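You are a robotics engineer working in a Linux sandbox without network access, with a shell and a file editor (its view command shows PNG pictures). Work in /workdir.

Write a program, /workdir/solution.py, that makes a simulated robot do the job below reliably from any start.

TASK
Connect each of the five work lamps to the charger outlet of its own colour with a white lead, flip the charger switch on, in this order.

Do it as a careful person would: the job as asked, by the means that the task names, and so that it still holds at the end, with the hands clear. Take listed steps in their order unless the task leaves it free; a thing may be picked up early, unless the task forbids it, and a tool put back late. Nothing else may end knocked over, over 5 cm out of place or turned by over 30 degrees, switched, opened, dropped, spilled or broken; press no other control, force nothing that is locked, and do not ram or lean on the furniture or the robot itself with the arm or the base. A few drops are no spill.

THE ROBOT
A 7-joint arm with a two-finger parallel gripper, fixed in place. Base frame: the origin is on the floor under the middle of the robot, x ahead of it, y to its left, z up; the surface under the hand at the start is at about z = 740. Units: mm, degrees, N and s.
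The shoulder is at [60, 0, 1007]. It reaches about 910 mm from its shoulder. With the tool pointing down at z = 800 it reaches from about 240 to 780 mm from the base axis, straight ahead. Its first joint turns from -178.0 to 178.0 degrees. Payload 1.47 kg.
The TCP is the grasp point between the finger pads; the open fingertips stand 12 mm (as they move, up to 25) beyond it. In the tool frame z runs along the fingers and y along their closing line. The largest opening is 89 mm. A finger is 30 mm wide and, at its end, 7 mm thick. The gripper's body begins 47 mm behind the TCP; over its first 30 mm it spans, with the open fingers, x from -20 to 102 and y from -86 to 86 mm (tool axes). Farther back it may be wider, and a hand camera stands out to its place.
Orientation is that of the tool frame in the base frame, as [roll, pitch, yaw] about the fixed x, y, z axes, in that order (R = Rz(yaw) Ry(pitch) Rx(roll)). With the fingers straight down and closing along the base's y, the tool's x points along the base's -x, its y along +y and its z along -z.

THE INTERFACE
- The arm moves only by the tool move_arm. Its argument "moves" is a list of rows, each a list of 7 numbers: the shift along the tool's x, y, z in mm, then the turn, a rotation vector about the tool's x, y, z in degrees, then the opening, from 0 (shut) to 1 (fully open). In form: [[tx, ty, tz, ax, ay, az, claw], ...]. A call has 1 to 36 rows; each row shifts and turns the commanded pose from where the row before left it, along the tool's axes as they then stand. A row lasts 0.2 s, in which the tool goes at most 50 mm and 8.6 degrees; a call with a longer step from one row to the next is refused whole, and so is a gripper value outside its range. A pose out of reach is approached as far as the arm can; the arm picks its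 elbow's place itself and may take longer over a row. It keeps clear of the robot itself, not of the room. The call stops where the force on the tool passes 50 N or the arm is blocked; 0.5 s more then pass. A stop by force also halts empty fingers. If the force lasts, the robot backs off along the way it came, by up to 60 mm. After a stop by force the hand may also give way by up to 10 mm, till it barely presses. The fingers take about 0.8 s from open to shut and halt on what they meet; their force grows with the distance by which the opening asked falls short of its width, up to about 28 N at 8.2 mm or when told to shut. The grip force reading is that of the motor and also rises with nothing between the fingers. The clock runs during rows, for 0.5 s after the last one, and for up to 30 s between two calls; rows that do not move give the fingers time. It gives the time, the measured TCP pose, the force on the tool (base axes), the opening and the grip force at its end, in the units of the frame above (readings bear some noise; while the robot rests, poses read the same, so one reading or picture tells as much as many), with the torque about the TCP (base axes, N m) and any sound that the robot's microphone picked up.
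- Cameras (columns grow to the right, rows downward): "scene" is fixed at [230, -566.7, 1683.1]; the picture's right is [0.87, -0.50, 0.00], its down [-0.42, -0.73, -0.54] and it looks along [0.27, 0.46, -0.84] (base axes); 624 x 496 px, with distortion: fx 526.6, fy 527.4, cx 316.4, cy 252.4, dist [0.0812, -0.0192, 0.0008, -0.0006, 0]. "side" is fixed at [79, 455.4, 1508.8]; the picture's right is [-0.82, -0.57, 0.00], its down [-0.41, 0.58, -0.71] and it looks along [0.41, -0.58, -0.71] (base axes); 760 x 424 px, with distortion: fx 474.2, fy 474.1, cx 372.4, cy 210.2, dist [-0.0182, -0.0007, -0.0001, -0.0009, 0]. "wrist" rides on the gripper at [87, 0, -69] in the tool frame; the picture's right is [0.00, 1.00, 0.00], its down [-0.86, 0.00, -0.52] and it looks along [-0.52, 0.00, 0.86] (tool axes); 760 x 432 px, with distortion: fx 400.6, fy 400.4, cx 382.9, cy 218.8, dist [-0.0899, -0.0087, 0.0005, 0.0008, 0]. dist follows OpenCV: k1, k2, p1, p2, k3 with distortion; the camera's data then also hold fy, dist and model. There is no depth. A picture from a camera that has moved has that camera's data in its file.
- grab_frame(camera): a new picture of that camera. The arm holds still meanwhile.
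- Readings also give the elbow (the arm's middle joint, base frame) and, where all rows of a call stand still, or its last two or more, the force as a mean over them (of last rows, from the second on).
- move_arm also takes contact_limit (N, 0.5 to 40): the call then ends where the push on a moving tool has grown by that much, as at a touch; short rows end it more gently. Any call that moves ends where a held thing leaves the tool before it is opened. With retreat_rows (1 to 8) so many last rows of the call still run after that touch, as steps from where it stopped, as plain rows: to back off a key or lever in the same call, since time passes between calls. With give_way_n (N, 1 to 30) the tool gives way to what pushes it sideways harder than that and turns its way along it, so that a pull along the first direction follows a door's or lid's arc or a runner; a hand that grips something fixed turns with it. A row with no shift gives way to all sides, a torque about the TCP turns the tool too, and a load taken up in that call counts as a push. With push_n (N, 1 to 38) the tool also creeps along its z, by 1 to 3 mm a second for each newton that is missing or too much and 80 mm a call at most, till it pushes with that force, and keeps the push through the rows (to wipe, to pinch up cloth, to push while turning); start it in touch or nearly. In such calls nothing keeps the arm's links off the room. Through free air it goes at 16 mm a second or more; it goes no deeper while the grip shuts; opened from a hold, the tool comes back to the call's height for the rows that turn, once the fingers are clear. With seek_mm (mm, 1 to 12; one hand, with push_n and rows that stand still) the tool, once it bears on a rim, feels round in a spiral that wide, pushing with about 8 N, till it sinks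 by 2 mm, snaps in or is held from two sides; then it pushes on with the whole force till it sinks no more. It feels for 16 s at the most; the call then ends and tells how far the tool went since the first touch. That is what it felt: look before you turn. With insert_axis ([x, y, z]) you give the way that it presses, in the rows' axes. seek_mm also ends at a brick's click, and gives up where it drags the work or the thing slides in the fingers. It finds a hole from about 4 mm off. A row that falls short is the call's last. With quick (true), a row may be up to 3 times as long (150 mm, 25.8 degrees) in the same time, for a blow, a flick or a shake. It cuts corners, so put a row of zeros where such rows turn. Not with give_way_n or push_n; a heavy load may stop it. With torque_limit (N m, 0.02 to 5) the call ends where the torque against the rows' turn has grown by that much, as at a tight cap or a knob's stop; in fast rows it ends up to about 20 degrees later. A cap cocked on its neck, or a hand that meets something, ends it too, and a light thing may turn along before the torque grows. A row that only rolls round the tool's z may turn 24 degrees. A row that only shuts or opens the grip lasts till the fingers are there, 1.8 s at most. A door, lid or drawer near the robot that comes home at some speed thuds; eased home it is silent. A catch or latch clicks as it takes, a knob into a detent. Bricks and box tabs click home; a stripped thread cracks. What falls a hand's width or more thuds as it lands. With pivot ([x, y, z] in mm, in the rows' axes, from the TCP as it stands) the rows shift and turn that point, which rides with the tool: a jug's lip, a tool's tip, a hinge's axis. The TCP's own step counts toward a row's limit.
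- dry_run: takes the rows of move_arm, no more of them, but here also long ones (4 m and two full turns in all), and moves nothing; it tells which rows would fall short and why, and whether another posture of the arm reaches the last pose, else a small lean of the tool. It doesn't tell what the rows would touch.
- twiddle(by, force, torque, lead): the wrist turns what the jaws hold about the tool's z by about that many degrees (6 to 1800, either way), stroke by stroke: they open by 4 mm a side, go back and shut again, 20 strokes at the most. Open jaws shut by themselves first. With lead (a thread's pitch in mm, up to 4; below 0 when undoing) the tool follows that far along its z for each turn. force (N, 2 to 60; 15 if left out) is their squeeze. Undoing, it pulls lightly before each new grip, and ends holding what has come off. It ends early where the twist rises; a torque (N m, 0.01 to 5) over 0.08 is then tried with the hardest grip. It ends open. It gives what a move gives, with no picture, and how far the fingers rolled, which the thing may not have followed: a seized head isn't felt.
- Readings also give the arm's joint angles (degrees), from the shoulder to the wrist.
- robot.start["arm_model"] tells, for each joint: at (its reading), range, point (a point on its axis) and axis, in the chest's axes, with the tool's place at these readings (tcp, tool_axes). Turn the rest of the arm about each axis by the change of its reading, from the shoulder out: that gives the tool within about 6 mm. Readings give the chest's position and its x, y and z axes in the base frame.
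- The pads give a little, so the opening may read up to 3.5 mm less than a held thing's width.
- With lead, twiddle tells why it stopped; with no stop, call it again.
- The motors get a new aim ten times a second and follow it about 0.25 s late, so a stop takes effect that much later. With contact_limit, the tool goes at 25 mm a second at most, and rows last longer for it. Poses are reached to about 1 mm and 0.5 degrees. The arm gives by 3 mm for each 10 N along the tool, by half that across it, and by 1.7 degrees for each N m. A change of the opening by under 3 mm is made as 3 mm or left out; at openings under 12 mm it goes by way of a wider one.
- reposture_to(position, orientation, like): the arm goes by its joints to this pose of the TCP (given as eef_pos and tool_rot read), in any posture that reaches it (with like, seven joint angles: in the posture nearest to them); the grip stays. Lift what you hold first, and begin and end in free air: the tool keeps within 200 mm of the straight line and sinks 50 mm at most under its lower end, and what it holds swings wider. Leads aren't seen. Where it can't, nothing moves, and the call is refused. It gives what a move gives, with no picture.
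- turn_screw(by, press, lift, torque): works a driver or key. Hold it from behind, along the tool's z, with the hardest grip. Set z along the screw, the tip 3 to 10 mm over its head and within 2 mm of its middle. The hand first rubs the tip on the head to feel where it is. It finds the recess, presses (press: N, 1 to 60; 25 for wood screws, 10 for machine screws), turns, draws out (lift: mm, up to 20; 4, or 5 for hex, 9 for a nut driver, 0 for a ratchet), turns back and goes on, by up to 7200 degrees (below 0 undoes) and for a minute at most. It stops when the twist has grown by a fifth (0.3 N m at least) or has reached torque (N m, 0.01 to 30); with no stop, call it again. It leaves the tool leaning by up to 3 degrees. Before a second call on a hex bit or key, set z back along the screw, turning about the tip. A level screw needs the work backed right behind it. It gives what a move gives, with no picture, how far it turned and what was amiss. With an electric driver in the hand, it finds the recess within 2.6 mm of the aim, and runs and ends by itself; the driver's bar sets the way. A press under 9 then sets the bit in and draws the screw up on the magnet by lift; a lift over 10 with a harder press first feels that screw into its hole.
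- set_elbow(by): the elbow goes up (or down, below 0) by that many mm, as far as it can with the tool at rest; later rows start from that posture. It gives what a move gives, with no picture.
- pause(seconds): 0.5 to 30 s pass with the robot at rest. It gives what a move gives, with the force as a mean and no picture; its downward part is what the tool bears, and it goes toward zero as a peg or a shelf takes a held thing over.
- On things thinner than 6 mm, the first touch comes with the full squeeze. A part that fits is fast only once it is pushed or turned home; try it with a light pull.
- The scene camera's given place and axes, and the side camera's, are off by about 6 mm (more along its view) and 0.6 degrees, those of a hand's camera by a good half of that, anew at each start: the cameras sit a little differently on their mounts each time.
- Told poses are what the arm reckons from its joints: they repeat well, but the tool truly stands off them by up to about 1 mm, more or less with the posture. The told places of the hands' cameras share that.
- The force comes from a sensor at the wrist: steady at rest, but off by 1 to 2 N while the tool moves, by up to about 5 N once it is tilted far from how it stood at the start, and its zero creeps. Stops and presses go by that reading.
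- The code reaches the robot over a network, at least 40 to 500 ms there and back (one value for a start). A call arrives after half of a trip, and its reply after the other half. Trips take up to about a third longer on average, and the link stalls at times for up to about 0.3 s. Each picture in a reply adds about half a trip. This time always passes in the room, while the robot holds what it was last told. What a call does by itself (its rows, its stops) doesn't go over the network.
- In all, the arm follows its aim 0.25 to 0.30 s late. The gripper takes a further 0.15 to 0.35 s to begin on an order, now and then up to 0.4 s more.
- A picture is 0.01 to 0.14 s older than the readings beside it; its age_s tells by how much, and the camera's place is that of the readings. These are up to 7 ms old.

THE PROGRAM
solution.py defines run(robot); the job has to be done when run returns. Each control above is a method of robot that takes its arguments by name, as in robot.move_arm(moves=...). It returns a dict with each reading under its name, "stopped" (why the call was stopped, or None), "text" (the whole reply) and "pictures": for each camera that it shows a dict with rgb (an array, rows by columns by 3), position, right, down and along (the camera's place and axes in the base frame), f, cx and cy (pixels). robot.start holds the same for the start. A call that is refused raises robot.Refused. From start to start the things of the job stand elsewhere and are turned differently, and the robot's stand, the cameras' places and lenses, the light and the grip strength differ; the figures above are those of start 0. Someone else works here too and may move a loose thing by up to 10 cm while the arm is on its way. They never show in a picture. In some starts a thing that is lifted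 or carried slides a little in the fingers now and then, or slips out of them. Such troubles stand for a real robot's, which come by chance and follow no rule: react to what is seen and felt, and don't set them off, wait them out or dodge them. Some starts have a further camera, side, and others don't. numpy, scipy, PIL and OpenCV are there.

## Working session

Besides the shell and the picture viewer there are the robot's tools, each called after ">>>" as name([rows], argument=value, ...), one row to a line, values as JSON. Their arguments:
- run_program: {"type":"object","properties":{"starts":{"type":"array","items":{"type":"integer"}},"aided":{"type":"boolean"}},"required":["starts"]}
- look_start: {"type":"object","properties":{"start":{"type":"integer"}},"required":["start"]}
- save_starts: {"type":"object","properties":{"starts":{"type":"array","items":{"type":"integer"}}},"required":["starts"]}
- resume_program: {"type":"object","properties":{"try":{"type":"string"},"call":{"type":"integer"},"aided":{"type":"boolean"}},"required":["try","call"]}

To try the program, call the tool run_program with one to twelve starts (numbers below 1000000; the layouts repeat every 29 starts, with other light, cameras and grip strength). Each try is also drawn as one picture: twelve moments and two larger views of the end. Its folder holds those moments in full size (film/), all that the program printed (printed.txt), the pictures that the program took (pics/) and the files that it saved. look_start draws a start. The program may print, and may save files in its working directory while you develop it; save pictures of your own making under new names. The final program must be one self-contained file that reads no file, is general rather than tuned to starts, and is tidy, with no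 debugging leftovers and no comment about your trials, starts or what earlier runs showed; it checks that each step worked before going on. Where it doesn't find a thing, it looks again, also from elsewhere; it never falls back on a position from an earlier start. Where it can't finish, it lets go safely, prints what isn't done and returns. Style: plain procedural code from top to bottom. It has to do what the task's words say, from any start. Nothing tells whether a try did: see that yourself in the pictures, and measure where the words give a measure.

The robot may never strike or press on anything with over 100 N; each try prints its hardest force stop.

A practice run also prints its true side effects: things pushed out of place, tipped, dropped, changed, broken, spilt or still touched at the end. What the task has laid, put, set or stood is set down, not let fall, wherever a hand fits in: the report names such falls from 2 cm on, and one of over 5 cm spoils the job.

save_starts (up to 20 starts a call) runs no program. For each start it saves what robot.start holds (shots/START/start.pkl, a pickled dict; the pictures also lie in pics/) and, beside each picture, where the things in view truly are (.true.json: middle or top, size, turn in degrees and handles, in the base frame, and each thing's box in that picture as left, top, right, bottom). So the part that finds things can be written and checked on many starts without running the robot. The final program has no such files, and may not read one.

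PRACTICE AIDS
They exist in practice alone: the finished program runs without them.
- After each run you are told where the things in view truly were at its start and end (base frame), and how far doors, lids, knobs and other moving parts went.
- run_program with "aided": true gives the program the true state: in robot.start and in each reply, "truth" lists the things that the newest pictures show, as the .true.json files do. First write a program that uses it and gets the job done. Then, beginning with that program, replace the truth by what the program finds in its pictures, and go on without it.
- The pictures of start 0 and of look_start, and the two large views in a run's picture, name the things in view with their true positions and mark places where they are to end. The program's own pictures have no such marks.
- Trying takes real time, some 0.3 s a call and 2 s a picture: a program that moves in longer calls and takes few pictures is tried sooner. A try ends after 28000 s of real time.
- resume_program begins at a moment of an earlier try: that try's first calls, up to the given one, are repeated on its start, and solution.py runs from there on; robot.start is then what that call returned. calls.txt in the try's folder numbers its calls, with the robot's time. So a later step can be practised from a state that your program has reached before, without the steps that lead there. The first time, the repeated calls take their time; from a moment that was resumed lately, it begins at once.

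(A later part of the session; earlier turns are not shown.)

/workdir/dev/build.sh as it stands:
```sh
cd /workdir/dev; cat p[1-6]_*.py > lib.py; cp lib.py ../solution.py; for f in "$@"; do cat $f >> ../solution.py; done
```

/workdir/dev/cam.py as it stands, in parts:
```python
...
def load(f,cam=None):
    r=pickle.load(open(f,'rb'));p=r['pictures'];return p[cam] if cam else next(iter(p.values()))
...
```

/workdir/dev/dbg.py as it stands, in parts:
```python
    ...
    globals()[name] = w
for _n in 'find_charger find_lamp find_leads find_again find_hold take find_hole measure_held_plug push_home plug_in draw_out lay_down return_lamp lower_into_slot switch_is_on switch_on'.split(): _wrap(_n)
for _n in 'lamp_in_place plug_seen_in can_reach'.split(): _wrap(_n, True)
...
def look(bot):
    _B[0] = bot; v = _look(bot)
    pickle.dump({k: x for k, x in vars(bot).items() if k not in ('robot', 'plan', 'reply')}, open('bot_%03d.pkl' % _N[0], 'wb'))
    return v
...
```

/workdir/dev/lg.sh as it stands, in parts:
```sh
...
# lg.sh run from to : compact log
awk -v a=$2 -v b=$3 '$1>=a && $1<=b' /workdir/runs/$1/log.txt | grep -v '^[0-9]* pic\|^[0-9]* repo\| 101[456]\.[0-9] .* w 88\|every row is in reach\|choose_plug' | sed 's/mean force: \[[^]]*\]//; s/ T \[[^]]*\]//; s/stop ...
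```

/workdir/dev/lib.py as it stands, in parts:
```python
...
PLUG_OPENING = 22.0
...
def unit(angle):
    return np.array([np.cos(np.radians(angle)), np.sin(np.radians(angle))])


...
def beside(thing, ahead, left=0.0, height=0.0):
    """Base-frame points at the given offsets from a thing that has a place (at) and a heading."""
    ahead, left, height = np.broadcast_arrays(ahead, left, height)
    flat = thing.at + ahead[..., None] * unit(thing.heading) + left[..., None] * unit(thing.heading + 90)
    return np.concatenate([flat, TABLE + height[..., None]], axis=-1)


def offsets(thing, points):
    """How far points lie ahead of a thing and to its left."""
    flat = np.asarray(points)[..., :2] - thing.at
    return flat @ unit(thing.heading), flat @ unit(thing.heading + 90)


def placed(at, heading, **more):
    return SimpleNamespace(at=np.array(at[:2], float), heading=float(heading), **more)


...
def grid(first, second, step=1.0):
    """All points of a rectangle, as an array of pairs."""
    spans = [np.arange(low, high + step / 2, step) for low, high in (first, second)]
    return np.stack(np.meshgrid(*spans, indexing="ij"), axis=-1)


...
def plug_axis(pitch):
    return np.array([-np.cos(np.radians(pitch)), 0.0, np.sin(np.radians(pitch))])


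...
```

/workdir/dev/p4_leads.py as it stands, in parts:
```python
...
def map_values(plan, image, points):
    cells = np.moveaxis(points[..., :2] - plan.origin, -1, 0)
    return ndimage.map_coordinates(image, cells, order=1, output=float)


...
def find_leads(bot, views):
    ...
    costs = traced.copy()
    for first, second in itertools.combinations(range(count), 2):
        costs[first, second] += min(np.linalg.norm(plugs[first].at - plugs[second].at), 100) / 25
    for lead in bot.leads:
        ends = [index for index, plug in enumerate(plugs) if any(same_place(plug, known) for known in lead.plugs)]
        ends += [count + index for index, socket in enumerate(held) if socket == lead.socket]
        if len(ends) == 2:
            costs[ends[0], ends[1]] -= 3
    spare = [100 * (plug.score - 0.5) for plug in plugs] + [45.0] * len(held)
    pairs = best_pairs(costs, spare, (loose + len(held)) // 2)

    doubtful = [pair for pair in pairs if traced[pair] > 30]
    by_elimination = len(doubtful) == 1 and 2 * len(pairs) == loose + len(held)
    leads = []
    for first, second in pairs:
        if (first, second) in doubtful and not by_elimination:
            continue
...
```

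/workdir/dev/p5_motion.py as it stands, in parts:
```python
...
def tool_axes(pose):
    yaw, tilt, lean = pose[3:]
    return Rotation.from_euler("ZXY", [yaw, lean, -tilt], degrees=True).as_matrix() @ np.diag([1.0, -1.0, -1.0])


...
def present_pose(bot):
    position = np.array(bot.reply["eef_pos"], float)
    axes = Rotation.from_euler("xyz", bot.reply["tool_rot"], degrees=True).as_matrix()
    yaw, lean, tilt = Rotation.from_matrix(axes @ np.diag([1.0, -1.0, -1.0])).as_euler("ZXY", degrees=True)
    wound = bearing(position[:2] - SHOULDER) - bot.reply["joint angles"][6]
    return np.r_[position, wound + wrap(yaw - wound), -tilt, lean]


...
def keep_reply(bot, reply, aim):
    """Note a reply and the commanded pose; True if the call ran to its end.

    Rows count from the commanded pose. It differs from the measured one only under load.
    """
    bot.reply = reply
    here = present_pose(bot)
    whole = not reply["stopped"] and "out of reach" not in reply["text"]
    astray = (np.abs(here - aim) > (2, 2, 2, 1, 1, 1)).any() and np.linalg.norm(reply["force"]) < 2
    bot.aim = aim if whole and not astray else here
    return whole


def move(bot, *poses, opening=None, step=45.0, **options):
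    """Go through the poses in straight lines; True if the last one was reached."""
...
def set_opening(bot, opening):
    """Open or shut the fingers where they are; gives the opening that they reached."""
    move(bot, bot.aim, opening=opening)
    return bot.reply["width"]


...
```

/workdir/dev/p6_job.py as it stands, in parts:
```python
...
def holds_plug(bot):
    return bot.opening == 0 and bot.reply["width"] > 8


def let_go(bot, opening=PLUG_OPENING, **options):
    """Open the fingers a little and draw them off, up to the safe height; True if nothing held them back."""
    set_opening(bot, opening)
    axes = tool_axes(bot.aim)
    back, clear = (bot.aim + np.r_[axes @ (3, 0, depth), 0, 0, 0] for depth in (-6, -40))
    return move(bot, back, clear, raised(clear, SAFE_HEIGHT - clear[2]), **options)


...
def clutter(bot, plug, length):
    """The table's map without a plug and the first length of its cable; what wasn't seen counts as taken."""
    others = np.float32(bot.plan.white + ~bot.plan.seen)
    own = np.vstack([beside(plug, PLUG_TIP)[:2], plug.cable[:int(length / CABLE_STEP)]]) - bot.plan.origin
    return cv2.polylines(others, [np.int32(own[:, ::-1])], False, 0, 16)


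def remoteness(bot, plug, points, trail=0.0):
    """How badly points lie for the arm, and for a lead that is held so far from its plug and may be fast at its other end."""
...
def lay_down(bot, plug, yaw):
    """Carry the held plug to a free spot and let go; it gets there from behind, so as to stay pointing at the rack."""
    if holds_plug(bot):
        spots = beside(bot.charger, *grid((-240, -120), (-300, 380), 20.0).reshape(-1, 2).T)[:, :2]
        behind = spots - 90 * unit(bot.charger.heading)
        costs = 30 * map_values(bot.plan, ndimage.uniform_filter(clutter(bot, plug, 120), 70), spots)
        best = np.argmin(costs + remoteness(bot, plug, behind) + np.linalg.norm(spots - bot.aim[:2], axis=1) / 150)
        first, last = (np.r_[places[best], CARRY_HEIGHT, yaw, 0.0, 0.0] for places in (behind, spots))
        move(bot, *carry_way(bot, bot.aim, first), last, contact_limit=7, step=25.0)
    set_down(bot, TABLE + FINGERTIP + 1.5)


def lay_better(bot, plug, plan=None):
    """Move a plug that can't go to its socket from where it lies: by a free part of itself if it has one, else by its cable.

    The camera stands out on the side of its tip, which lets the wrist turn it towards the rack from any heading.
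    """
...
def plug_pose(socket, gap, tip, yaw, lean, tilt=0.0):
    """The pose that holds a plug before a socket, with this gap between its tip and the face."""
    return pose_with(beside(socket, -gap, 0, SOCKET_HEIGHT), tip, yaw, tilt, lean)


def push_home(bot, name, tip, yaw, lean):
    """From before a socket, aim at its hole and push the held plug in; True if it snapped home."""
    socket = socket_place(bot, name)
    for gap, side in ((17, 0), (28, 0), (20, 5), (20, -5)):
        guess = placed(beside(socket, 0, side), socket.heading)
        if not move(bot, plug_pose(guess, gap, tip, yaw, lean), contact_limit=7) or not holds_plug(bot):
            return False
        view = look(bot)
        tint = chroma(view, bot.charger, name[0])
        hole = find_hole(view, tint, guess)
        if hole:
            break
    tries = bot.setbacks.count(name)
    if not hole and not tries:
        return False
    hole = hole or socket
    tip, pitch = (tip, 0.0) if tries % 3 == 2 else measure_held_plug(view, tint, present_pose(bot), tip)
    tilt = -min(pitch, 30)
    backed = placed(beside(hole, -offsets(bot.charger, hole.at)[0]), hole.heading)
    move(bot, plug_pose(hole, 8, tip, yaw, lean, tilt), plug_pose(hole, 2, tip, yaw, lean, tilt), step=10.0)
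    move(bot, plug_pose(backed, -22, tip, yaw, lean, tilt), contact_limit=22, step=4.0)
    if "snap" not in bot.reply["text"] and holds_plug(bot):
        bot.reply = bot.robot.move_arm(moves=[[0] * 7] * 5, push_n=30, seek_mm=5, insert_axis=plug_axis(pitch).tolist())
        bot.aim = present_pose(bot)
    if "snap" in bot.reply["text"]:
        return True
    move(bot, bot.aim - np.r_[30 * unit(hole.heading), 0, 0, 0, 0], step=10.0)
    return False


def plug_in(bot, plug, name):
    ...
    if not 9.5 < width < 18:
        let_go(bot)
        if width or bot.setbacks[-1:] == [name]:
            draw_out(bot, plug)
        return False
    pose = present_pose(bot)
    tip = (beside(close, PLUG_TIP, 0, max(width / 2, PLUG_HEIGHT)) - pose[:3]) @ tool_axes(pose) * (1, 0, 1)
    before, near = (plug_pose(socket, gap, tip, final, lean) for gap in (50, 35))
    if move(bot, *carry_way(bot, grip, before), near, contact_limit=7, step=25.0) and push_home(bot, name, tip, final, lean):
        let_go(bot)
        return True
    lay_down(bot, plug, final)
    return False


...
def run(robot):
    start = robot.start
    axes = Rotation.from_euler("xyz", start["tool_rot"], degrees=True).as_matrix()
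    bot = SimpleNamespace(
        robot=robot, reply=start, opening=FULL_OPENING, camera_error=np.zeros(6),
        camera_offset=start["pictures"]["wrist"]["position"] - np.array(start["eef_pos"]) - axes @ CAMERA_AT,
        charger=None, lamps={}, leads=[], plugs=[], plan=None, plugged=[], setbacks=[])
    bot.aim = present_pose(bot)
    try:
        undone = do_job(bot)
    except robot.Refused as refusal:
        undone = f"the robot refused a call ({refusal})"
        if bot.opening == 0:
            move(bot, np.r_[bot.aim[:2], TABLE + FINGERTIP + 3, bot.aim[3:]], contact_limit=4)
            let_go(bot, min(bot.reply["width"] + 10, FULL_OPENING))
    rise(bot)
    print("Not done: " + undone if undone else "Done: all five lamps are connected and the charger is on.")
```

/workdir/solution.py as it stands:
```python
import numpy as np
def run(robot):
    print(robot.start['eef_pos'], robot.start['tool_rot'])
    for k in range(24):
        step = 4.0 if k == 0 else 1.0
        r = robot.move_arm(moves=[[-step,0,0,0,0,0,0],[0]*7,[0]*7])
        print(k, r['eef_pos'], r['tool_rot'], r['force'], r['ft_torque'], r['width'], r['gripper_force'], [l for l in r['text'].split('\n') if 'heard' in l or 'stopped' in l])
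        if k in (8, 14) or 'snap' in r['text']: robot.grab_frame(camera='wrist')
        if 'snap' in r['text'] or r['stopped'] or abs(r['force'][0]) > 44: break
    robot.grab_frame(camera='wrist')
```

View /workdir/view/s.jpg

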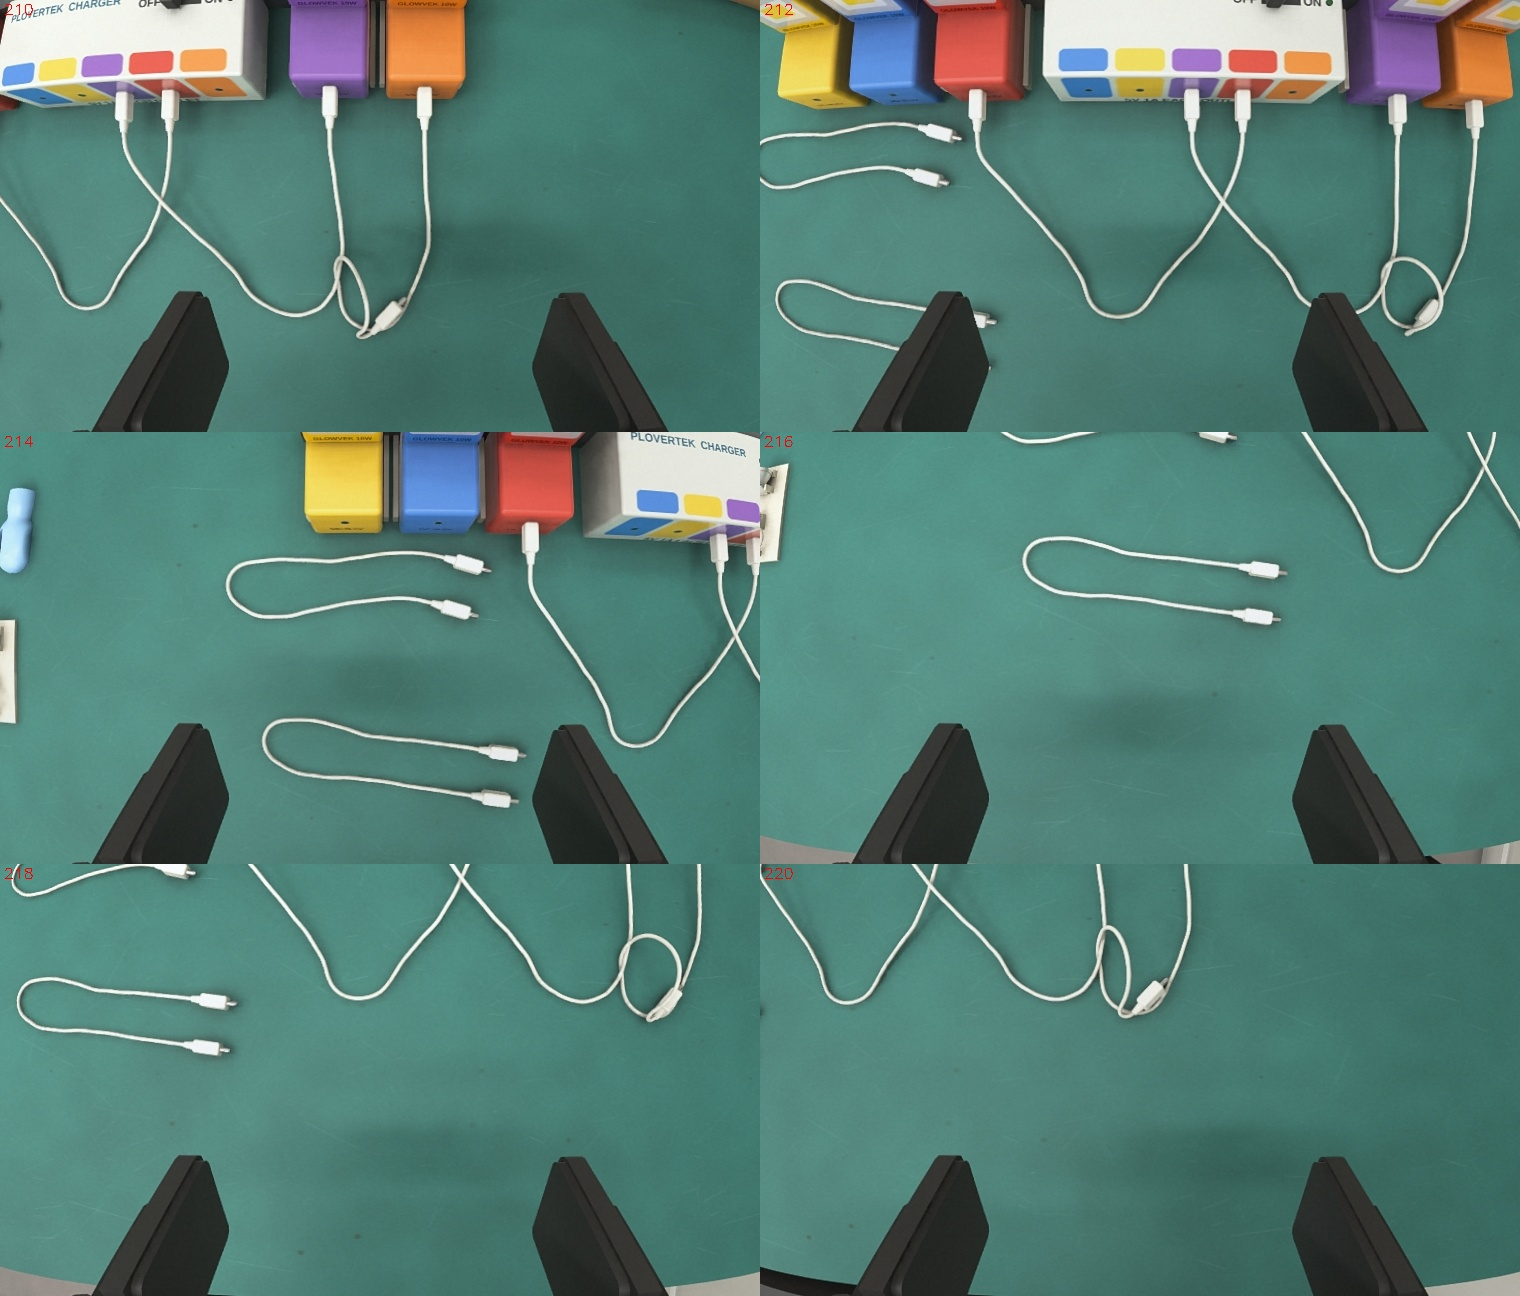

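View /workdir/view/m.jpg

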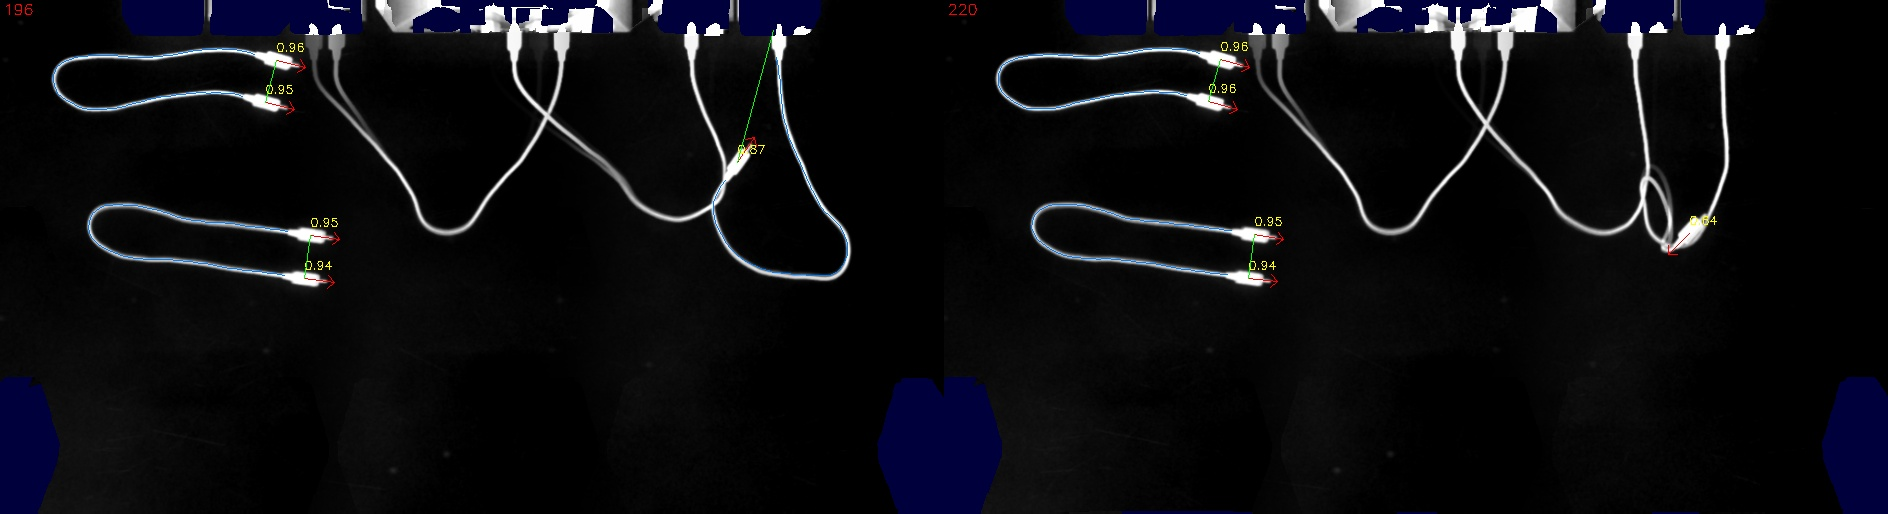

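```bash
cd /workdir/dev && mkdir -p old3 && cp p[1-6]_*.py old3/ && python - <<'E'
import re
def sub(f,a,b):
    s=open(f).read(); assert s.count(a)==1,(f,a,s.count(a)); open(f,'w').write(s.replace(a,b))

sub('p5_motion.py','''    """Note a reply and the commanded pose; True if the call ran to its end.

    Rows count from the commanded pose. It differs from the measured one only under load.
    """
    bot.reply = reply
''','''    """Note a reply, any snap heard in it and the commanded pose; True if the call ran to its end.

    Rows count from the commanded pose. It differs from the measured one only under load.
    """
    bot.reply = reply
    bot.snapped = bot.snapped or "snap" in reply["text"]
''')
sub('p6_job.py','''def push_home(bot, name, tip, yaw, lean):
    """From before a socket, aim at its hole and push the held plug in; True if it snapped home."""
''','''def sunk_in(bot, tip):
    """Whether the held plug's tip has gone into the rack's front."""
    pose = present_pose(bot)
    return holds_plug(bot) and offsets(bot.charger, pose[:3] + tool_axes(pose) @ tip)[0] > 4.5


def push_home(bot, tip, pitch):
    """Push the plug that is held right before a hole till it snaps home; False if it doesn't go in.

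    A plug on the hole's rim feels its way in. One that sticks halfway is pushed harder, and gripped anew if it has slid.
    """
    forward = np.r_[unit(bot.charger.heading), 0, 0, 0, 0]
    if not bot.snapped and holds_plug(bot) and not sunk_in(bot, tip):
        reply = bot.robot.move_arm(moves=[[0] * 7] * 5, push_n=30, seek_mm=5, insert_axis=plug_axis(pitch).tolist())
        keep_reply(bot, reply, bot.aim)
        bot.aim = present_pose(bot)
    if not bot.snapped and not sunk_in(bot, tip):
        move(bot, bot.aim - 30 * forward, step=10.0)
        return False
    grip = bot.aim
    for again in range(3):
        if again and not bot.snapped:
            set_opening(bot, PLUG_OPENING)
            move(bot, grip - 2 * again * forward)
            set_opening(bot, 0.0)
        if not bot.snapped and holds_plug(bot):
            move(bot, bot.aim + 24 * forward, contact_limit=38, step=2.0)
    return True


def insert(bot, name, tip, yaw, lean):
    """From before a socket, aim the held plug at its hole and push it in; True if it went home."""
''')
sub('p6_job.py','''    move(bot, plug_pose(backed, -22, tip, yaw, lean, tilt), contact_limit=22, step=4.0)
    if "snap" not in bot.reply["text"] and holds_plug(bot):
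        bot.reply = bot.robot.move_arm(moves=[[0] * 7] * 5, push_n=30, seek_mm=5, insert_axis=plug_axis(pitch).tolist())
        bot.aim = present_pose(bot)
    if "snap" in bot.reply["text"]:
        return True
    move(bot, bot.aim - np.r_[30 * unit(hole.heading), 0, 0, 0, 0], step=10.0)
    return False
''','''    bot.snapped = False
    move(bot, plug_pose(backed, -22, tip, yaw, lean, tilt), contact_limit=22, step=4.0)
    return push_home(bot, tip, pitch)
''')
sub('p6_job.py','and push_home(bot, name, tip, final, lean):','and insert(bot, name, tip, final, lean):')
sub('p6_job.py','plugged=[], setbacks=[])','plugged=[], setbacks=[], snapped=False)')
sub('p6_job.py','''    """Carry the held plug to a free spot and let go; it gets there from behind, so as to stay pointing at the rack."""
    if holds_plug(bot):
        spots = beside(bot.charger, *grid((-240, -120), (-300, 380), 20.0).reshape(-1, 2).T)[:, :2]
        behind = spots - 90 * unit(bot.charger.heading)
        costs = 30 * map_values(bot.plan, ndimage.uniform_filter(clutter(bot, plug, 120), 70), spots)
        best = np.argmin(costs + remoteness(bot, plug, behind) + np.linalg.norm(spots - bot.aim[:2], axis=1) / 150)
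''','''    """Carry the held plug to a free spot and let go; it gets there from behind, so as to stay pointing at the rack.

    A lead coils up when it is pushed back against its cable or folded too narrowly, so such spots are avoided.
    """
    if holds_plug(bot):
        spots = beside(bot.charger, *grid((-240, -100), (-300, 380), 20.0).reshape(-1, 2).T)[:, :2]
        behind = spots - 60 * unit(bot.charger.heading)
        ahead, left = offsets(placed(bot.aim, bot.charger.heading), behind)
        costs = 30 * map_values(bot.plan, ndimage.uniform_filter(clutter(bot, plug, 120), 70), spots)
        costs += remoteness(bot, plug, behind, 100) + np.hypot(ahead, left) / 150 + np.maximum(-ahead - np.abs(left) / 2, 0) / 40
        if plug.anchor is not None:
            apart = offsets(placed(plug.anchor, bot.charger.heading), bot.aim)[1]
            costs += np.clip(100 - np.sign(apart) * (apart + left), 0, 150) / 50
        best = np.argmin(costs)
''')
sub('p4_leads.py','[45.0] * len(held)','[63.0] * len(held)')
s=open('dbg.py').read()
s=s.replace("measure_held_plug push_home plug_in","measure_held_plug sunk_in push_home insert plug_in lay_better")
open('dbg.py','w').write(s)
E
grep -c 'push_n' ../runs/01[46]_*/log.txt; grep -h -B1 -A1 'push_n' ../runs/01[46]_*/log.txt | sed 's/mean force: \[[^]]*\]//; s/ T \[[^]]*\]//; s/stops so far: [^|]*//; s/  */ /g; s/; the commanded pose.*//; s/(the readings are.*//; s/j3.* e [0-9]*//' | grep -v 'move 5 t\|push_home' | cut -c1-200
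```

```text
../runs/014_start1/log.txt:0
../runs/014_start11/log.txt:0
../runs/014_start13/log.txt:44
../runs/014_start15/log.txt:0
../runs/014_start21/log.txt:2
../runs/014_start26/log.txt:0
../runs/014_start3/log.txt:0
../runs/014_start6/log.txt:0
../runs/016_start101/log.txt:0
../runs/016_start103/log.txt:0
../runs/016_start104/log.txt:1
../runs/016_start106/log.txt:2
../runs/016_start87/log.txt:0
../runs/016_start89/log.txt:0
../runs/016_start92/log.txt:2
../runs/016_start94/log.txt:0
../runs/016_start95/log.txt:0
../runs/016_start96/log.txt:1
../runs/016_start97/log.txt:0
../runs/016_start99/log.txt:0
129 move 8 {'contact_limit': 22} t284 [ 652. -165.7 783.8 -180.2 7.7 -0.4] F [-0.9, -0.1, -0.1] w 11.9  stopped in row 5: limit
130 move 5 {'push_n': 20} t301 [ 651.9 -171. 779.7 -180.5 8.2 -0.7] F [-9.5, -1.9, 2.4] w 11.9  | the tool went since the first touch: [-0.1, -5.0, -3.6]
131 move 5 {'push_n': 32} t318 [ 652. -176. 776.6 -179.7 8.2 -3.8] F [-9.2, -1.6, 2.4] w 11.9  | the tool went since the first touch: [0.1, -5.5, -2.9]
132 move 4 t320 [ 626.7 -172.9 777. -179.2 7.7 -4. ] F [0.1, -0.3, 0.1] w 11.9  
--
163 move 7 {'contact_limit': 22} t391 [ 650.7 -165. 785.7 -180. 6.8 -0.4] F [-4.3, -0.1, 0.2] w 11.9  stopped in row 4: limit
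164 move 5 {'push_n': 20} t409 [ 650.5 -167.5 781.2 -180.7 6.5 1.3] F [-10.1, -2.6, 2.3] w 11.9  | the tool went since the first touch: [0.0, -2.9, -5.4]
165 move 5 {'push_n': 32} t426 [ 650.5 -173.6 779.9 -179.3 6.5 -2.6] F [-9.4, -1.1, 2.5] w 11.9  | the tool went since the first touch: [0.1, -6.2, -0.9]
166 move 4 t427 [ 624.7 -172.1 779.2 -179.3 6. -2.8] F [0.3, -0.8, -0.4] w 11.9  
--
197 move 8 {'contact_limit': 22} t497 [ 651.1 -166. 777.6 -179.9 8.2 -0.2] F [-0.6, -0.1, 0.0] w 11.9  stopped in row 5: limit
198 move 5 {'push_n': 20} t515 [ 651.2 -172.8 776.7 -179.9 8.8 -0.8] F [-11.4, -0.5, 3.4] w 11.9  | the tool went since the first touch: [0.0, -6.7, -1.3]
199 move 5 {'push_n': 32} t532 [ 651.4 -179.4 776.3 -179.8 8.8 -0.5] F [-12.7, -0.3, 3.6] w 11.9  | the tool went since the first touch: [0.0, -6.5, -0.7]
200 move 4 t534 [ 626.2 -176.8 775.3 -179.8 8.1 -0.7] F [-0.1, -0.4, -0.1] w 11.9  
--
231 move 8 {'contact_limit': 22} t605 [ 650.5 -166.5 774.2 -180.2 8.6 -0.3] F [-2.8, -0.4, 0.9] w 11.9  stopped in row 5: limit
232 move 5 {'push_n': 20} t617 [ 650.5 -160.8 785.4 -181.2 9. 1.5] F [-7.0, 1.1, -1.6] w 11.9  | the tool went since the first touch: [0.0, 5.8, 10.9]
233 move 5 {'push_n': 32} t634 [ 650.6 -154.3 796. -183.4 8.9 5.6] F [-8.1, -2.7, -0.9] w 11.9  | the tool went since the first touch: [0.1, 6.4, 10.5]
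234 move 4 t636 [ 625.1 -151.2 797.8 -183.1 8.1 5.1] F [-0.3, -0.6, -0.2] w 11.9  
--
265 move 8 {'contact_limit': 22} t704 [ 650.8 -165.9 782.1 -179.9 7.7 -0.4] F [-1.7, -0.4, 0.1] w 11.9  stopped in row 5: limit
266 move 5 {'push_n': 20} t722 [ 651.3 -169.5 786.1 -179.5 8.4 -1.8] F [-8.9, 1.9, 0.4] w 11.9  | the tool went since the first touch: [0.1, -3.4, 4.6]
267 move 5 {'push_n': 32} t739 [ 651.2 -176.2 784.9 -181. 8.4 2.6] F [-10.9, -1.3, 2.7] w 11.9  | the tool went since the first touch: [0.0, -6.6, -1.1]
268 move 4 t740 [ 625.9 -173. 785.1 -180.8 7.6 2.5] F [-0.2, -0.3, -0.4] w 11.9  
--
299 move 7 {'contact_limit': 22} t812 [ 650.5 -166.2 779.7 -180.1 8.2 -0.3] F [-1.0, 0.0, -0.2] w 11.9  stopped in row 4: limit
300 move 5 {'push_n': 20} t830 [ 650.8 -172.2 781.7 -180. 9. -1.2] F [-11.1, 1.8, 2.4] w 11.9  | the tool went since the first touch: [0.1, -6.2, 1.2]
301 move 5 {'push_n': 32} t847 [ 650.9 -177.9 777.9 -181.4 8.7 3.1] F [-11.5, -1.8, 2.8] w 11.9  | the tool went since the first touch: [-0.1, -5.5, -3.5]
302 move 4 t848 [ 625. -174.6 778.6 -181.5 8.3 2.8] F [-0.3, -0.5, -0.1] w 11.9  
--
333 move 8 {'contact_limit': 22} t918 [ 651.3 -166.6 780. -180. 7.9 -0.3] F [-1.0, -0.1, 0.0] w 11.9  stopped in row 5: limit
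334 move 5 {'push_n': 20} t936 [ 651.7 -172.6 782.5 -180.3 8.5 -0.3] F [-10.9, 1.7, 2.6] w 11.9  | the tool went since the first touch: [0.0, -6.1, 1.9]
335 move 5 {'push_n': 32} t953 [ 651.6 -177.5 778.4 -182. 8.3 3.7] F [-9.3, -2.4, 2.1] w 11.9  | the tool went since the first touch: [0.0, -4.6, -4.0]
336 move 4 t954 [ 626.6 -173.9 778.4 -181.4 7.9 3.5] F [0.0, -0.5, -0.2] w 11.9  
--
367 move 8 {'contact_limit': 22} t1026 [ 650.9 -166.2 773.9 -180.2 8.4 -0.2] F [-1.0, -0.7, -0.4] w 11.9  stopped in row 5: limit
368 move 5 {'push_n': 20} t1038 [ 651.4 -160.3 786.3 -179.3 10. -2.6] F [-14.6, 0.1, -2.8] w 11.9  | the tool went since the first touch: [0.4, 5.8, 11.3]
369 move 5 {'push_n': 32} t1051 [ 650.9 -154.4 798.7 -181.2 8.9 1.2] F [-6.2, -2.1, -1.5] w 11.9  | the tool went since the first touch: [-0.5, 6.0, 12.3]
370 move 4 t1053 [ 624.8 -152.4 800.9 -180.8 8.4 1. ] F [-0.2, -0.5, -0.3] w 11.9  
--
401 move 7 {'contact_limit': 22} t1122 [ 651.7 -166.4 779.4 -180.2 8.2 -0.2] F [-1.1, -0.5, -0.1] w 11.9  stopped in row 4: limit
402 move 5 {'push_n': 20} t1140 [ 651.7 -173.5 779.2 -180.3 8.7 -0.2] F [-11.5, -0.2, 3.2] w 11.9  | the tool went since the first touch: [0.0, -6.7, -0.3]
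403 move 5 {'push_n': 32} t1157 [ 651.7 -179. 775.6 -181. 8.8 1.6] F [-11.0, -2.5, 2.5] w 11.9  | the tool went since the first touch: [0.1, -5.4, -3.8]
404 move 4 t1159 [ 627. -174.8 776.3 -181. 7.9 1.6] F [-0.1, -0.6, -0.4] w 11.9  
--
435 move 8 {'contact_limit': 22} t1230 [ 650.2 -165.5 783.9 -180. 6.8 -0.4] F [-4.3, -1.0, -0.1] w 11.9  stopped in row 4: limit
436 move 5 {'push_n': 20} t1247 [ 650.3 -170.1 780.2 -179.9 6.6 -1.2] F [-9.9, -2.7, 2.1] w 11.9  | the tool went since the first touch: [0.0, -4.9, -4.2]
437 move 5 {'push_n': 32} t1264 [ 650.2 -176.5 779. -178.4 6.4 -5. ] F [-9.7, -1.2, 2.7] w 11.9  | the tool went since the first touch: [0.0, -6.5, -0.9]
438 move 4 t1266 [ 624.2 -175. 779.2 -178.3 6. -5.2] F [-0.2, -0.4, -0.1] w 11.9  
--
469 move 7 {'contact_limit': 22} t1338 [ 650.9 -166.6 779.6 -180.2 8.3 -0.2] F [-1.3, -0.3, -0.1] w 11.9  stopped in row 4: limit
470 move 5 {'push_n': 20} t1356 [ 651.3 -172.4 781.9 -180.2 9. -0.5] F [-10.1, 0.7, 2.1] w 11.9  | the tool went since the first touch: [0.0, -5.8, 2.1]
471 move 5 {'push_n': 32} t1373 [ 651.2 -179.1 781.1 -181.7 8.9 3.6] F [-12.3, -0.7, 3.4] w 11.9  | the tool went since the first touch: [0.0, -6.6, -0.8]
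472 move 4 t1374 [ 626.4 -176.9 781. -181.8 8.3 3.8] F [0.1, -0.7, -0.5] w 11.9  
--
503 move 8 {'contact_limit': 22} t1447 [ 650.2 -166.1 778.2 -180.2 8.2 -0.5] F [-2.7, -0.7, 0.3] w 11.9  stopped in row 5: limit
504 move 5 {'push_n': 20} t1465 [ 650.4 -170.6 773.9 -180.5 8.8 -0.1] F [-9.9, -2.8, 1.7] w 11.9  | the tool went since the first touch: [0.1, -4.5, -4.3]
505 move 5 {'push_n': 32} t1482 [ 650.5 -173.2 778.8 -178.9 8.8 -4.2] F [-7.7, 1.5, -0.7] w 11.9  | the tool went since the first touch: [0.1, -2.6, 4.9]
506 move 4 t1484 [ 623.8 -175.3 781.2 -178.8 8.1 -4.1] F [0.0, -0.8, -0.4] w 11.9  
--
537 move 8 {'contact_limit': 22} t1555 [ 651.1 -166.6 781.1 -180.1 7.8 -0.3] F [-1.2, -0.5, 0.1] w 11.9  stopped in row 5: limit
538 move 5 {'push_n': 20} t1572 [ 651.4 -173.1 780.5 -180. 8.4 -1.2] F [-10.3, -0.9, 2.4] w 11.9  | the tool went since the first touch: [0.0, -6.6, -1.2]
539 move 5 {'push_n': 32} t1589 [ 651.6 -179.2 782.7 -179.8 8.6 -1.5] F [-10.6, 1.2, 1.7] w 11.9  | the tool went since the first touch: [0.1, -5.8, 2.2]
540 move 4 t1591 [ 625.7 -179. 783.2 -179.9 7.9 -1.3] F [0.2, -0.7, -0.5] w 11.9  
--
638 move 8 {'contact_limit': 22} t1798 [ 650. -166.6 773.3 -180. 8.5 -0.1] F [-0.6, -0.9, -0.9] w 11.9  stopped in row 5: limit
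639 move 5 {'push_n': 20} t1815 [ 650.3 -163.9 784.6 -181.6 9.1 2.5] F [-7.2, -3.2, -1.1] w 11.9  | the tool went since the first touch: [0.1, 3.2, 10.6]
640 move 5 {'push_n': 32} t1828 [ 652.1 -159.3 798.1 -179.3 13.3 -1.4] F [-0.2, -1.4, -0.7] w 11.9  | the tool went since the first touch: [1.8, 4.5, 13.3] | stopped in row 5: it sank and bears again,
641 move 4 t1829 [ 621.8 -159.4 798.1 -179.3 13.3 -1.4] F [0.6, -1.1, -0.4] w 11.9  
--
672 move 7 {'contact_limit': 22} t1900 [ 650.9 -165.4 785.4 -179.9 6.8 -0.2] F [-3.7, -1.1, -0.1] w 11.9  stopped in row 4: limit
673 move 5 {'push_n': 20} t1917 [ 650.9 -169. 781.4 -180. 6.4 -0.9] F [-8.8, -3.5, 0.7] w 11.9  | the tool went since the first touch: [0.0, -4.3, -4.8]
674 move 5 {'push_n': 32} t1934 [ 651. -175.7 780.6 -178.4 6.4 -5.2] F [-11.3, 0.1, 2.5] w 11.9  | the tool went since the first touch: [0.1, -6.6, -0.8]
675 move 4 t1936 [ 624.5 -174.2 780.9 -178.3 5.7 -4.9] F [0.1, -1.4, -0.6] w 11.9  
--
706 move 8 {'contact_limit': 22} t2010 [ 650.7 -166.4 775. -180.4 8.2 -0.1] F [-0.5, -0.8, -0.7] w 11.9  stopped in row 5: limit
707 move 5 {'push_n': 20} t2021 [ 651.1 -163.1 787.5 -180.3 8.9 0. ] F [-6.4, 0.6, -1.9] w 11.9  | the tool went since the first touch: [0.0, 3.3, 12.0]
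708 move 5 {'push_n': 32} t2034 [ 656.8 -162.1 802.9 -182.1 14.6 2.8] F [-1.6, -1.0, -0.6] w 11.9  | the tool went since the first touch: [5.7, 0.9, 15.3] | stopped in row 5: it sank and bears again, 
709 move 4 t2036 [ 626.6 -161.9 802.5 -182.2 14.5 2.9] F [0.1, -1.1, -0.8] w 11.9  
--
740 move 8 {'contact_limit': 22} t2109 [ 650.7 -166. 785.6 -180.1 6.9 -0.2] F [-2.5, -0.9, -0.4] w 11.9  stopped in row 5: limit
741 move 5 {'push_n': 20} t2126 [ 650.5 -170.8 788.2 -179.5 6.5 -1.7] F [-11.9, 0.2, 2.9] w 11.9  | the tool went since the first touch: [0.0, -5.2, 1.1]
742 move 5 {'push_n': 32} t2143 [ 650.7 -177.3 786.9 -181. 6.5 2.2] F [-10.9, -0.8, 2.9] w 11.9  | the tool went since the first touch: [0.0, -6.5, -1.2]
743 move 4 t2145 [ 625.7 -174.9 786.9 -180.6 6. 2. ] F [0.1, -1.1, -0.7] w 11.9  
--
774 move 8 {'contact_limit': 22} t2217 [ 650.3 -165.3 784.9 -180.1 6.8 -0.3] F [-3.7, -0.8, -0.4] w 11.9  stopped in row 4: limit
775 move 5 {'push_n': 20} t2234 [ 650.2 -169.3 781.2 -180.7 6.5 1.4] F [-9.9, -2.8, 1.6] w 11.9  | the tool went since the first touch: [0.0, -4.5, -4.5]
776 move 5 {'push_n': 32} t2251 [ 650.1 -175.8 779.9 -179.4 6.3 -2.5] F [-10.4, -0.6, 2.3] w 11.9  | the tool went since the first touch: [0.0, -6.5, -1.1]
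777 move 4 t2253 [ 624.5 -173.9 779.3 -179.2 5.9 -2.5] F [0.2, -0.6, -0.8] w 11.9  
--
808 move 8 {'contact_limit': 22} t2324 [ 650.7 -165. 786.5 -180. 6.7 -0.3] F [-3.1, -0.5, 0.5] w 11.9  stopped in row 5: limit
809 move 5 {'push_n': 20} t2342 [ 650.7 -171. 786.8 -180.1 6.6 0.7] F [-9.8, -0.3, 2.3] w 11.9  | the tool went since the first touch: [0.1, -6.5, -0.2]
810 move 5 {'push_n': 32} t2359 [ 651.1 -177.4 785.7 -180.2 6.6 0.7] F [-9.4, -0.7, 2.2] w 11.9  | the tool went since the first touch: [0.0, -6.6, -0.8]
811 move 4 t2361 [ 625.2 -176.8 785.9 -180.2 6.2 0.4] F [0.3, -0.4, -0.4] w 11.9  
--
842 move 8 {'contact_limit': 22} t2434 [ 650.5 -166.2 777.7 -180.2 8.3 -0.1] F [-0.6, -0.3, -0.6] w 11.9  stopped in row 5: limit
843 move 5 {'push_n': 20} t2451 [ 650.9 -168. 783.3 -180.5 9.1 0.1] F [-10.0, 2.4, 0.4] w 11.9  | the tool went since the first touch: [0.0, -1.7, 5.4]
844 move 5 {'push_n': 32} t2468 [ 651.1 -174.3 780.4 -182.4 8.8 4.3] F [-10.7, -2.1, 2.3] w 11.9  | the tool went since the first touch: [0.0, -6.2, -2.9]
845 move 4 t2470 [ 625.9 -169.6 780.6 -181.9 8.4 4.2] F [0.7, -0.4, -0.5] w 11.9  
--
876 move 8 {'contact_limit': 22} t2539 [ 651.6 -165.9 777.2 -179.9 8.1 -0.2] F [-0.1, -0.7, -0.6] w 11.9  stopped in row 5: limit
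877 move 5 {'push_n': 20} t2557 [ 652. -172.1 779. -180. 9.1 -0.2] F [-12.6, 1.2, 2.5] w 11.9  | the tool went since the first touch: [0.2, -5.9, 1.5]
878 move 5 {'push_n': 32} t2574 [ 651.9 -178.7 778.1 -181.8 8.7 3.9] F [-10.6, -1.6, 2.0] w 11.9  | the tool went since the first touch: [-0.1, -6.7, -1.0]
879 move 4 t2575 [ 626.6 -175.7 778.8 -181.8 8.1 3.5] F [0.4, -0.6, -0.8] w 11.9  
--
910 move 7 {'contact_limit': 22} t2647 [ 651.1 -166.9 777. -180.2 8.2 -0.3] F [-0.6, -0.3, -0.9] w 11.9  stopped in row 4: limit
911 move 5 {'push_n': 20} t2664 [ 651.5 -173.6 777.4 -180.6 8.9 0.1] F [-11.3, -0.1, 2.0] w 11.9  | the tool went since the first touch: [0.1, -6.6, -0.5]
912 move 5 {'push_n': 32} t2682 [ 651.4 -179.4 779.2 -181.2 8.9 2. ] F [-11.6, 1.6, 2.0] w 11.9  | the tool went since the first touch: [0.1, -5.9, 1.9]
913 move 4 t2683 [ 625.8 -179.5 780.6 -181.2 8.2 2.2] F [0.4, -0.7, -1.0] w 11.9  
--
67 move 8 {'contact_limit': 22} t147 [ 699.5 169.7 788.1 -180. 6.7 0. ] F [-3.9, -0.1, 0.4] w 12.0  stopped in row 4: limit
68 move 5 {'push_n': 20} t160 [ 704.7 168.4 801.7 -178.6 9. -2.6] F [-4.5, 0.3, -0.1] w 12.0  | the tool went since the first touch: [5.1, -1.4, 13.5] | stopped in row 5: it sank and bears again, or i
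69 move 5 {'push_n': 32} t177 [ 705.5 173.9 811.6 -179.4 9.7 0.4] F [-5.4, 0.2, -3.1] w 12.0  | the tool went since the first touch: [0.2, 5.8, 9.9]
70 move 4 t179 [ 677.8 172.8 812.9 -179.3 9.2 0.9] F [1.9, -1.8, -3.3] w 12.0  
--
243 move 8 {'contact_limit': 22} t496 [653.1 100.7 796.8 180.1 0.3 0. ] F [-0.8, -0.4, 1.0] w 12.2  stopped in row 7: limit
244 move 5 {'push_n': 30} t513 [653.7 98.7 801.3 180.3 0.9 -4.1] F [-7.6, 1.4, -2.7] w 12.2  | the tool went since the first touch: [0.5, -2.0, 4.3]
245 move 4 t515 [628. 97.1 803. 180. 0.2 -3.8] F [1.0, 0.4, -3.8] w 12.2  
--
100 move 8 {'contact_limit': 22} t201 [654. 230.4 796.8 179.9 0.6 0.3] F [-1.6, -1.0, -0.1] w 12.0  stopped in row 7: limit
101 move 5 {'push_n': 30} t214 [660.4 229.7 798.2 180. 6.6 -1.4] F [-2.3, -0.9, -0.5] w 12.0  | the tool went since the first touch: [6.2, -0.8, 1.2] | heard: snap | stopped in row 5: it sank and bear
--
452 move 8 {'contact_limit': 22} t1005 [ 652.6 -379.3 796.2 -179.8 0.3 -0.3] F [0.5, 1.4, 1.7] w 12.0  stopped in row 6: limit
453 move 5 {'push_n': 30} t1017 [ 655.9 -381.3 797.4 -178.9 2.7 -1.7] F [-14.6, 4.6, 2.2] w 12.0  | out of reach, approached as far as the arm can: row 5 (row 5: the arm is stretched; short by 0.0 mm 
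--
120 move 8 {'contact_limit': 22} t231 [ 655.8 -248.5 796.1 -179.9 0.9 -0.3] F [2.6, -0.1, -1.1] w 12.0  stopped in row 8: limit
121 move 5 {'push_n': 30} t246 [ 660.9 -250. 797.4 -180.5 5.8 -3.8] F [-1.9, -0.1, 0.3] w 12.0  | the tool went since the first touch: [4.3, -0.6, 1.3] | heard: snap | stopped in row 5: it sank and be
--
215 move 8 {'contact_limit': 22} t437 [653.9 280.9 796.6 180.1 0.3 0.1] F [3.1, -0.1, -1.1] w 12.0  stopped in row 7: limit
216 move 5 {'push_n': 30} t441 [659. 281.9 797.6 180. 5.8 1.3] F [-1.6, -1.1, 0.4] w 12.0  | the tool went since the first touch: [3.6, 0.2, 1.1] | heard: snap | stopped in row 5: it sank and bears ag
--
38 move 8 {'contact_limit': 22} t71 [653.7 231.3 796.8 180.2 0.5 0.1] F [-1.3, -0.6, 1.4] w 12.1  stopped in row 7: limit
39 move 5 {'push_n': 30} t88 [653.7 230.8 806.7 180.6 1.1 -1.4] F [-6.1, 2.9, -5.3] w 12.1  | the tool went since the first touch: [0.0, -0.5, 10.0]
```

```bash
cd /workdir/dev && python - <<'E'
def sub(f,a,b):
    s=open(f).read(); assert s.count(a)==1,(f,a,s.count(a)); open(f,'w').write(s.replace(a,b))
sub('p6_job.py','''    grip = bot.aim
    for again in range(3):
        if again and not bot.snapped:
            set_opening(bot, PLUG_OPENING)
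            move(bot, grip - 2 * again * forward)
            set_opening(bot, 0.0)
        if not bot.snapped and holds_plug(bot):
            move(bot, bot.aim + 24 * forward, contact_limit=38, step=2.0)
    return True
''','''    stuck = bot.aim
    if not bot.snapped:
        move(bot, stuck + 24 * forward, contact_limit=38, step=2.0)
    if not bot.snapped:
        set_opening(bot, PLUG_OPENING)
        move(bot, stuck - 27 * forward)
        set_opening(bot, 0.0)
        move(bot, stuck + 6 * forward, contact_limit=38, step=2.0)
    return True
''')
sub('p6_job.py','''One that sticks halfway is pushed harder, and gripped anew if it has slid.''','''One that sticks halfway is pushed harder, at last from behind its body.''')
E
cat > x5.py <<'E'

def _resume(robot, run, n):
    import pickle
    bot = SimpleNamespace(**pickle.load(open('/workdir/runs/%s/bot_%03d.pkl' % (run, n), 'rb')))
    bot.robot, bot.reply, bot.plan, bot.snapped = robot, robot.start, None, False
    bot.aim = present_pose(bot); _B[0] = bot
    return bot
E
cat > x6.py <<'E'

def _run(robot):
    bot = _resume(robot, '016_start96', 36)
    tip = np.array([-29., 0, 20.4]); forward = np.r_[unit(bot.charger.heading), 0, 0, 0, 0]
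    sunk_in(bot, tip)
    stuck = bot.aim
    set_opening(bot, PLUG_OPENING)
    move(bot, stuck - 27 * forward)
    set_opening(bot, 0.0)
    look(bot)
    move(bot, stuck + 6 * forward, contact_limit=38, step=2.0)
    look(bot)
    let_go(bot)
    print(open('log.txt').read())
E
bash build.sh dbg.py x5.py x6.py; sed -n 36,42p ../runs/016_start96/calls.txt | cut -c1-150
```

```text
36 67.3 s grab_frame
37 68.8 s move_arm
38 70.8 s move_arm
39 88.1 s move_arm
40 89.8 s move_arm
41 91.8 s move_arm
42 92.9 s move_arm
```

>>> resume_program(try="016_start96", call=38)

```text
start 96: the program ran to its end; ended at 83 s after 8 calls; force stops 0; side effects: none; picture: runs/018_start96/film.png
truly, at the start (base frame, mm): charging lead middle [404.0, 123.0, 742.0]; charging plug middle [368.0, 0.0, 746.0], turned -112.0 degrees; charging plug middle [412.0, -5.0, 746.0], turned -84.0 degrees; charging lead middle [552.0, 191.0, 742.0]; charging plug middle [527.0, 65.0, 746.0], turned -107.0 degrees; charging plug middle [571.0, 63.0, 746.0], turned -79.0 degrees; charging lead middle [504.0, -155.0, 742.0]; charging plug middle [446.0, -37.0, 746.0], turned 103.0 degrees; charging plug middle [489.0, -33.0, 746.0], turned -143.0 degrees; charging lead middle [401.0, -346.0, 742.0]; charging plug middle [437.0, -222.0, 746.0], turned -108.0 degrees; charging plug middle [477.0, -242.0, 746.0], turned -126.0 degrees; charging lead middle [587.0, -503.0, 742.0]; charging plug middle [570.0, -375.0, 746.0], turned -84.0 degrees; charging plug middle [614.0, -377.0, 746.0], turned -103.0 degrees; charger switch middle [739.0, -176.0, 818.0], slid to 0.0 (shut 0.0, open 14.0)
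truly, at the end (base frame, mm): charging lead middle [404.0, 123.0, 742.0]; charging plug middle [368.0, 0.0, 746.0], turned -112.0 degrees; charging plug middle [412.0, -5.0, 746.0], turned -84.0 degrees; charging lead middle [540.0, 231.0, 747.0]; charging plug middle [527.0, 68.0, 746.0], turned 74.0 degrees; charging plug middle [658.0, 230.0, 775.0], turned -139.0 degrees; charging lead middle [504.0, -155.0, 742.0]; charging plug middle [446.0, -37.0, 746.0], turned 103.0 degrees; charging plug middle [489.0, -33.0, 746.0], turned -143.0 degrees; charging lead middle [401.0, -346.0, 742.0]; charging plug middle [437.0, -222.0, 746.0], turned -108.0 degrees; charging plug middle [477.0, -242.0, 746.0], turned -126.0 degrees; charging lead middle [587.0, -503.0, 742.0]; charging plug middle [614.0, -377.0, 746.0], turned -103.0 degrees; charger switch middle [739.0, -176.0, 818.0], slid to 0.0 (shut 0.0, open 14.0); yellow work lamp middle [721.0, 230.0, 819.0], turned -90.0 degrees
truly, parts that move: charger switch slides from 0 (shut) to 14 (open) mm: 0 at the start, 0 to 0 on the way, 0 at the end
0    sunk_in [[-29.    0.   20.4]] -> True
1 move 2  t72 [653.6 231.1 795.9 180.2  -0.    0. ] F [-0.3, 0.0, -0.6] T [0.0, -0.04, 0.0] w 21.9 j3 20 j7 -149 e 1178 mean force: [-0.63, -0.27, 0.21]
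2 move 2  t73 [626.9 231.1 796.1 180.2  -0.1  -0. ] F [-0.1, 0.2, -0.7] T [-0.03, -0.02, 0.0] w 21.9 j3 21 j7 -148 e 1197 
3 move 2  t75 [626.8 231.3 795.8 180.3  -0.   -0. ] F [0.1, 0.4, -0.8] T [-0.04, -0.02, 0.01] w 6.8 j3 21 j7 -148 e 1197 mean force: [0.02, 0.34, -0.75]
4 pic
5 move 18 {'contact_limit': 38} t79 [631.1 233.4 789.8 180.4   3.    0.6] F [-3.9, -1.3, 2.2] T [-0.04, 0.04, -0.06] w 7.7 j3 21 j7 -149 e 1182 stopped in row 14: limit
6 pic
7 move 2  t81 [630.9 233.2 789.9 180.5   3.    0.5] F [0.0, -0.1, -0.5] T [0.01, 0.0, 0.0] w 21.9 j3 21 j7 -149 e 1183 mean force: [-0.41, -0.13, -0.24]
8 move 6  t83 [629.7 233.9 953.9 180.5   2.9   0.5] F [-0.3, 0.0, -0.2] T [0.0, -0.04, 0.0] w 21.9 j3 24 j7 -151 e 1221 

 real 62s r-157/72 o-201/-378 y-69/231 b-25/152 p-113/-298
```

```bash
cd /workdir/dev && python - <<'E'
def sub(f,a,b):
    s=open(f).read(); assert s.count(a)==1,(f,a,s.count(a)); open(f,'w').write(s.replace(a,b))
sub('p6_job.py','''    stuck = bot.aim
    if not bot.snapped:
        move(bot, stuck + 24 * forward, contact_limit=38, step=2.0)
    if not bot.snapped:
        set_opening(bot, PLUG_OPENING)
        move(bot, stuck - 27 * forward)
        set_opening(bot, 0.0)
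        move(bot, stuck + 6 * forward, contact_limit=38, step=2.0)
    return True
''','''    stuck = bot.aim
    for back in (0, 2, 4):
        if back and not bot.snapped:
            set_opening(bot, PLUG_OPENING)
            move(bot, stuck - back * forward)
            set_opening(bot, 0.0)
        if not bot.snapped and holds_plug(bot):
            move(bot, stuck + 26 * forward, contact_limit=32 + 2 * back, step=2.0)
    return True
''')
sub('p6_job.py','''One that sticks halfway is pushed harder, at last from behind its body.''','''One that sticks halfway is pushed harder, and gripped anew in case it slid.''')
E
cat > x6.py <<'E'

def _run(robot):
    bot = _resume(robot, '016_start96', 36)
    bot.opening = 0.0
    push_home(bot, np.array([-29., 0, 20.4]), 0.0)
    let_go(bot)
    print(open('log.txt').read())
E
bash build.sh dbg.py x5.py x6.py
```

```text
(no output)
```

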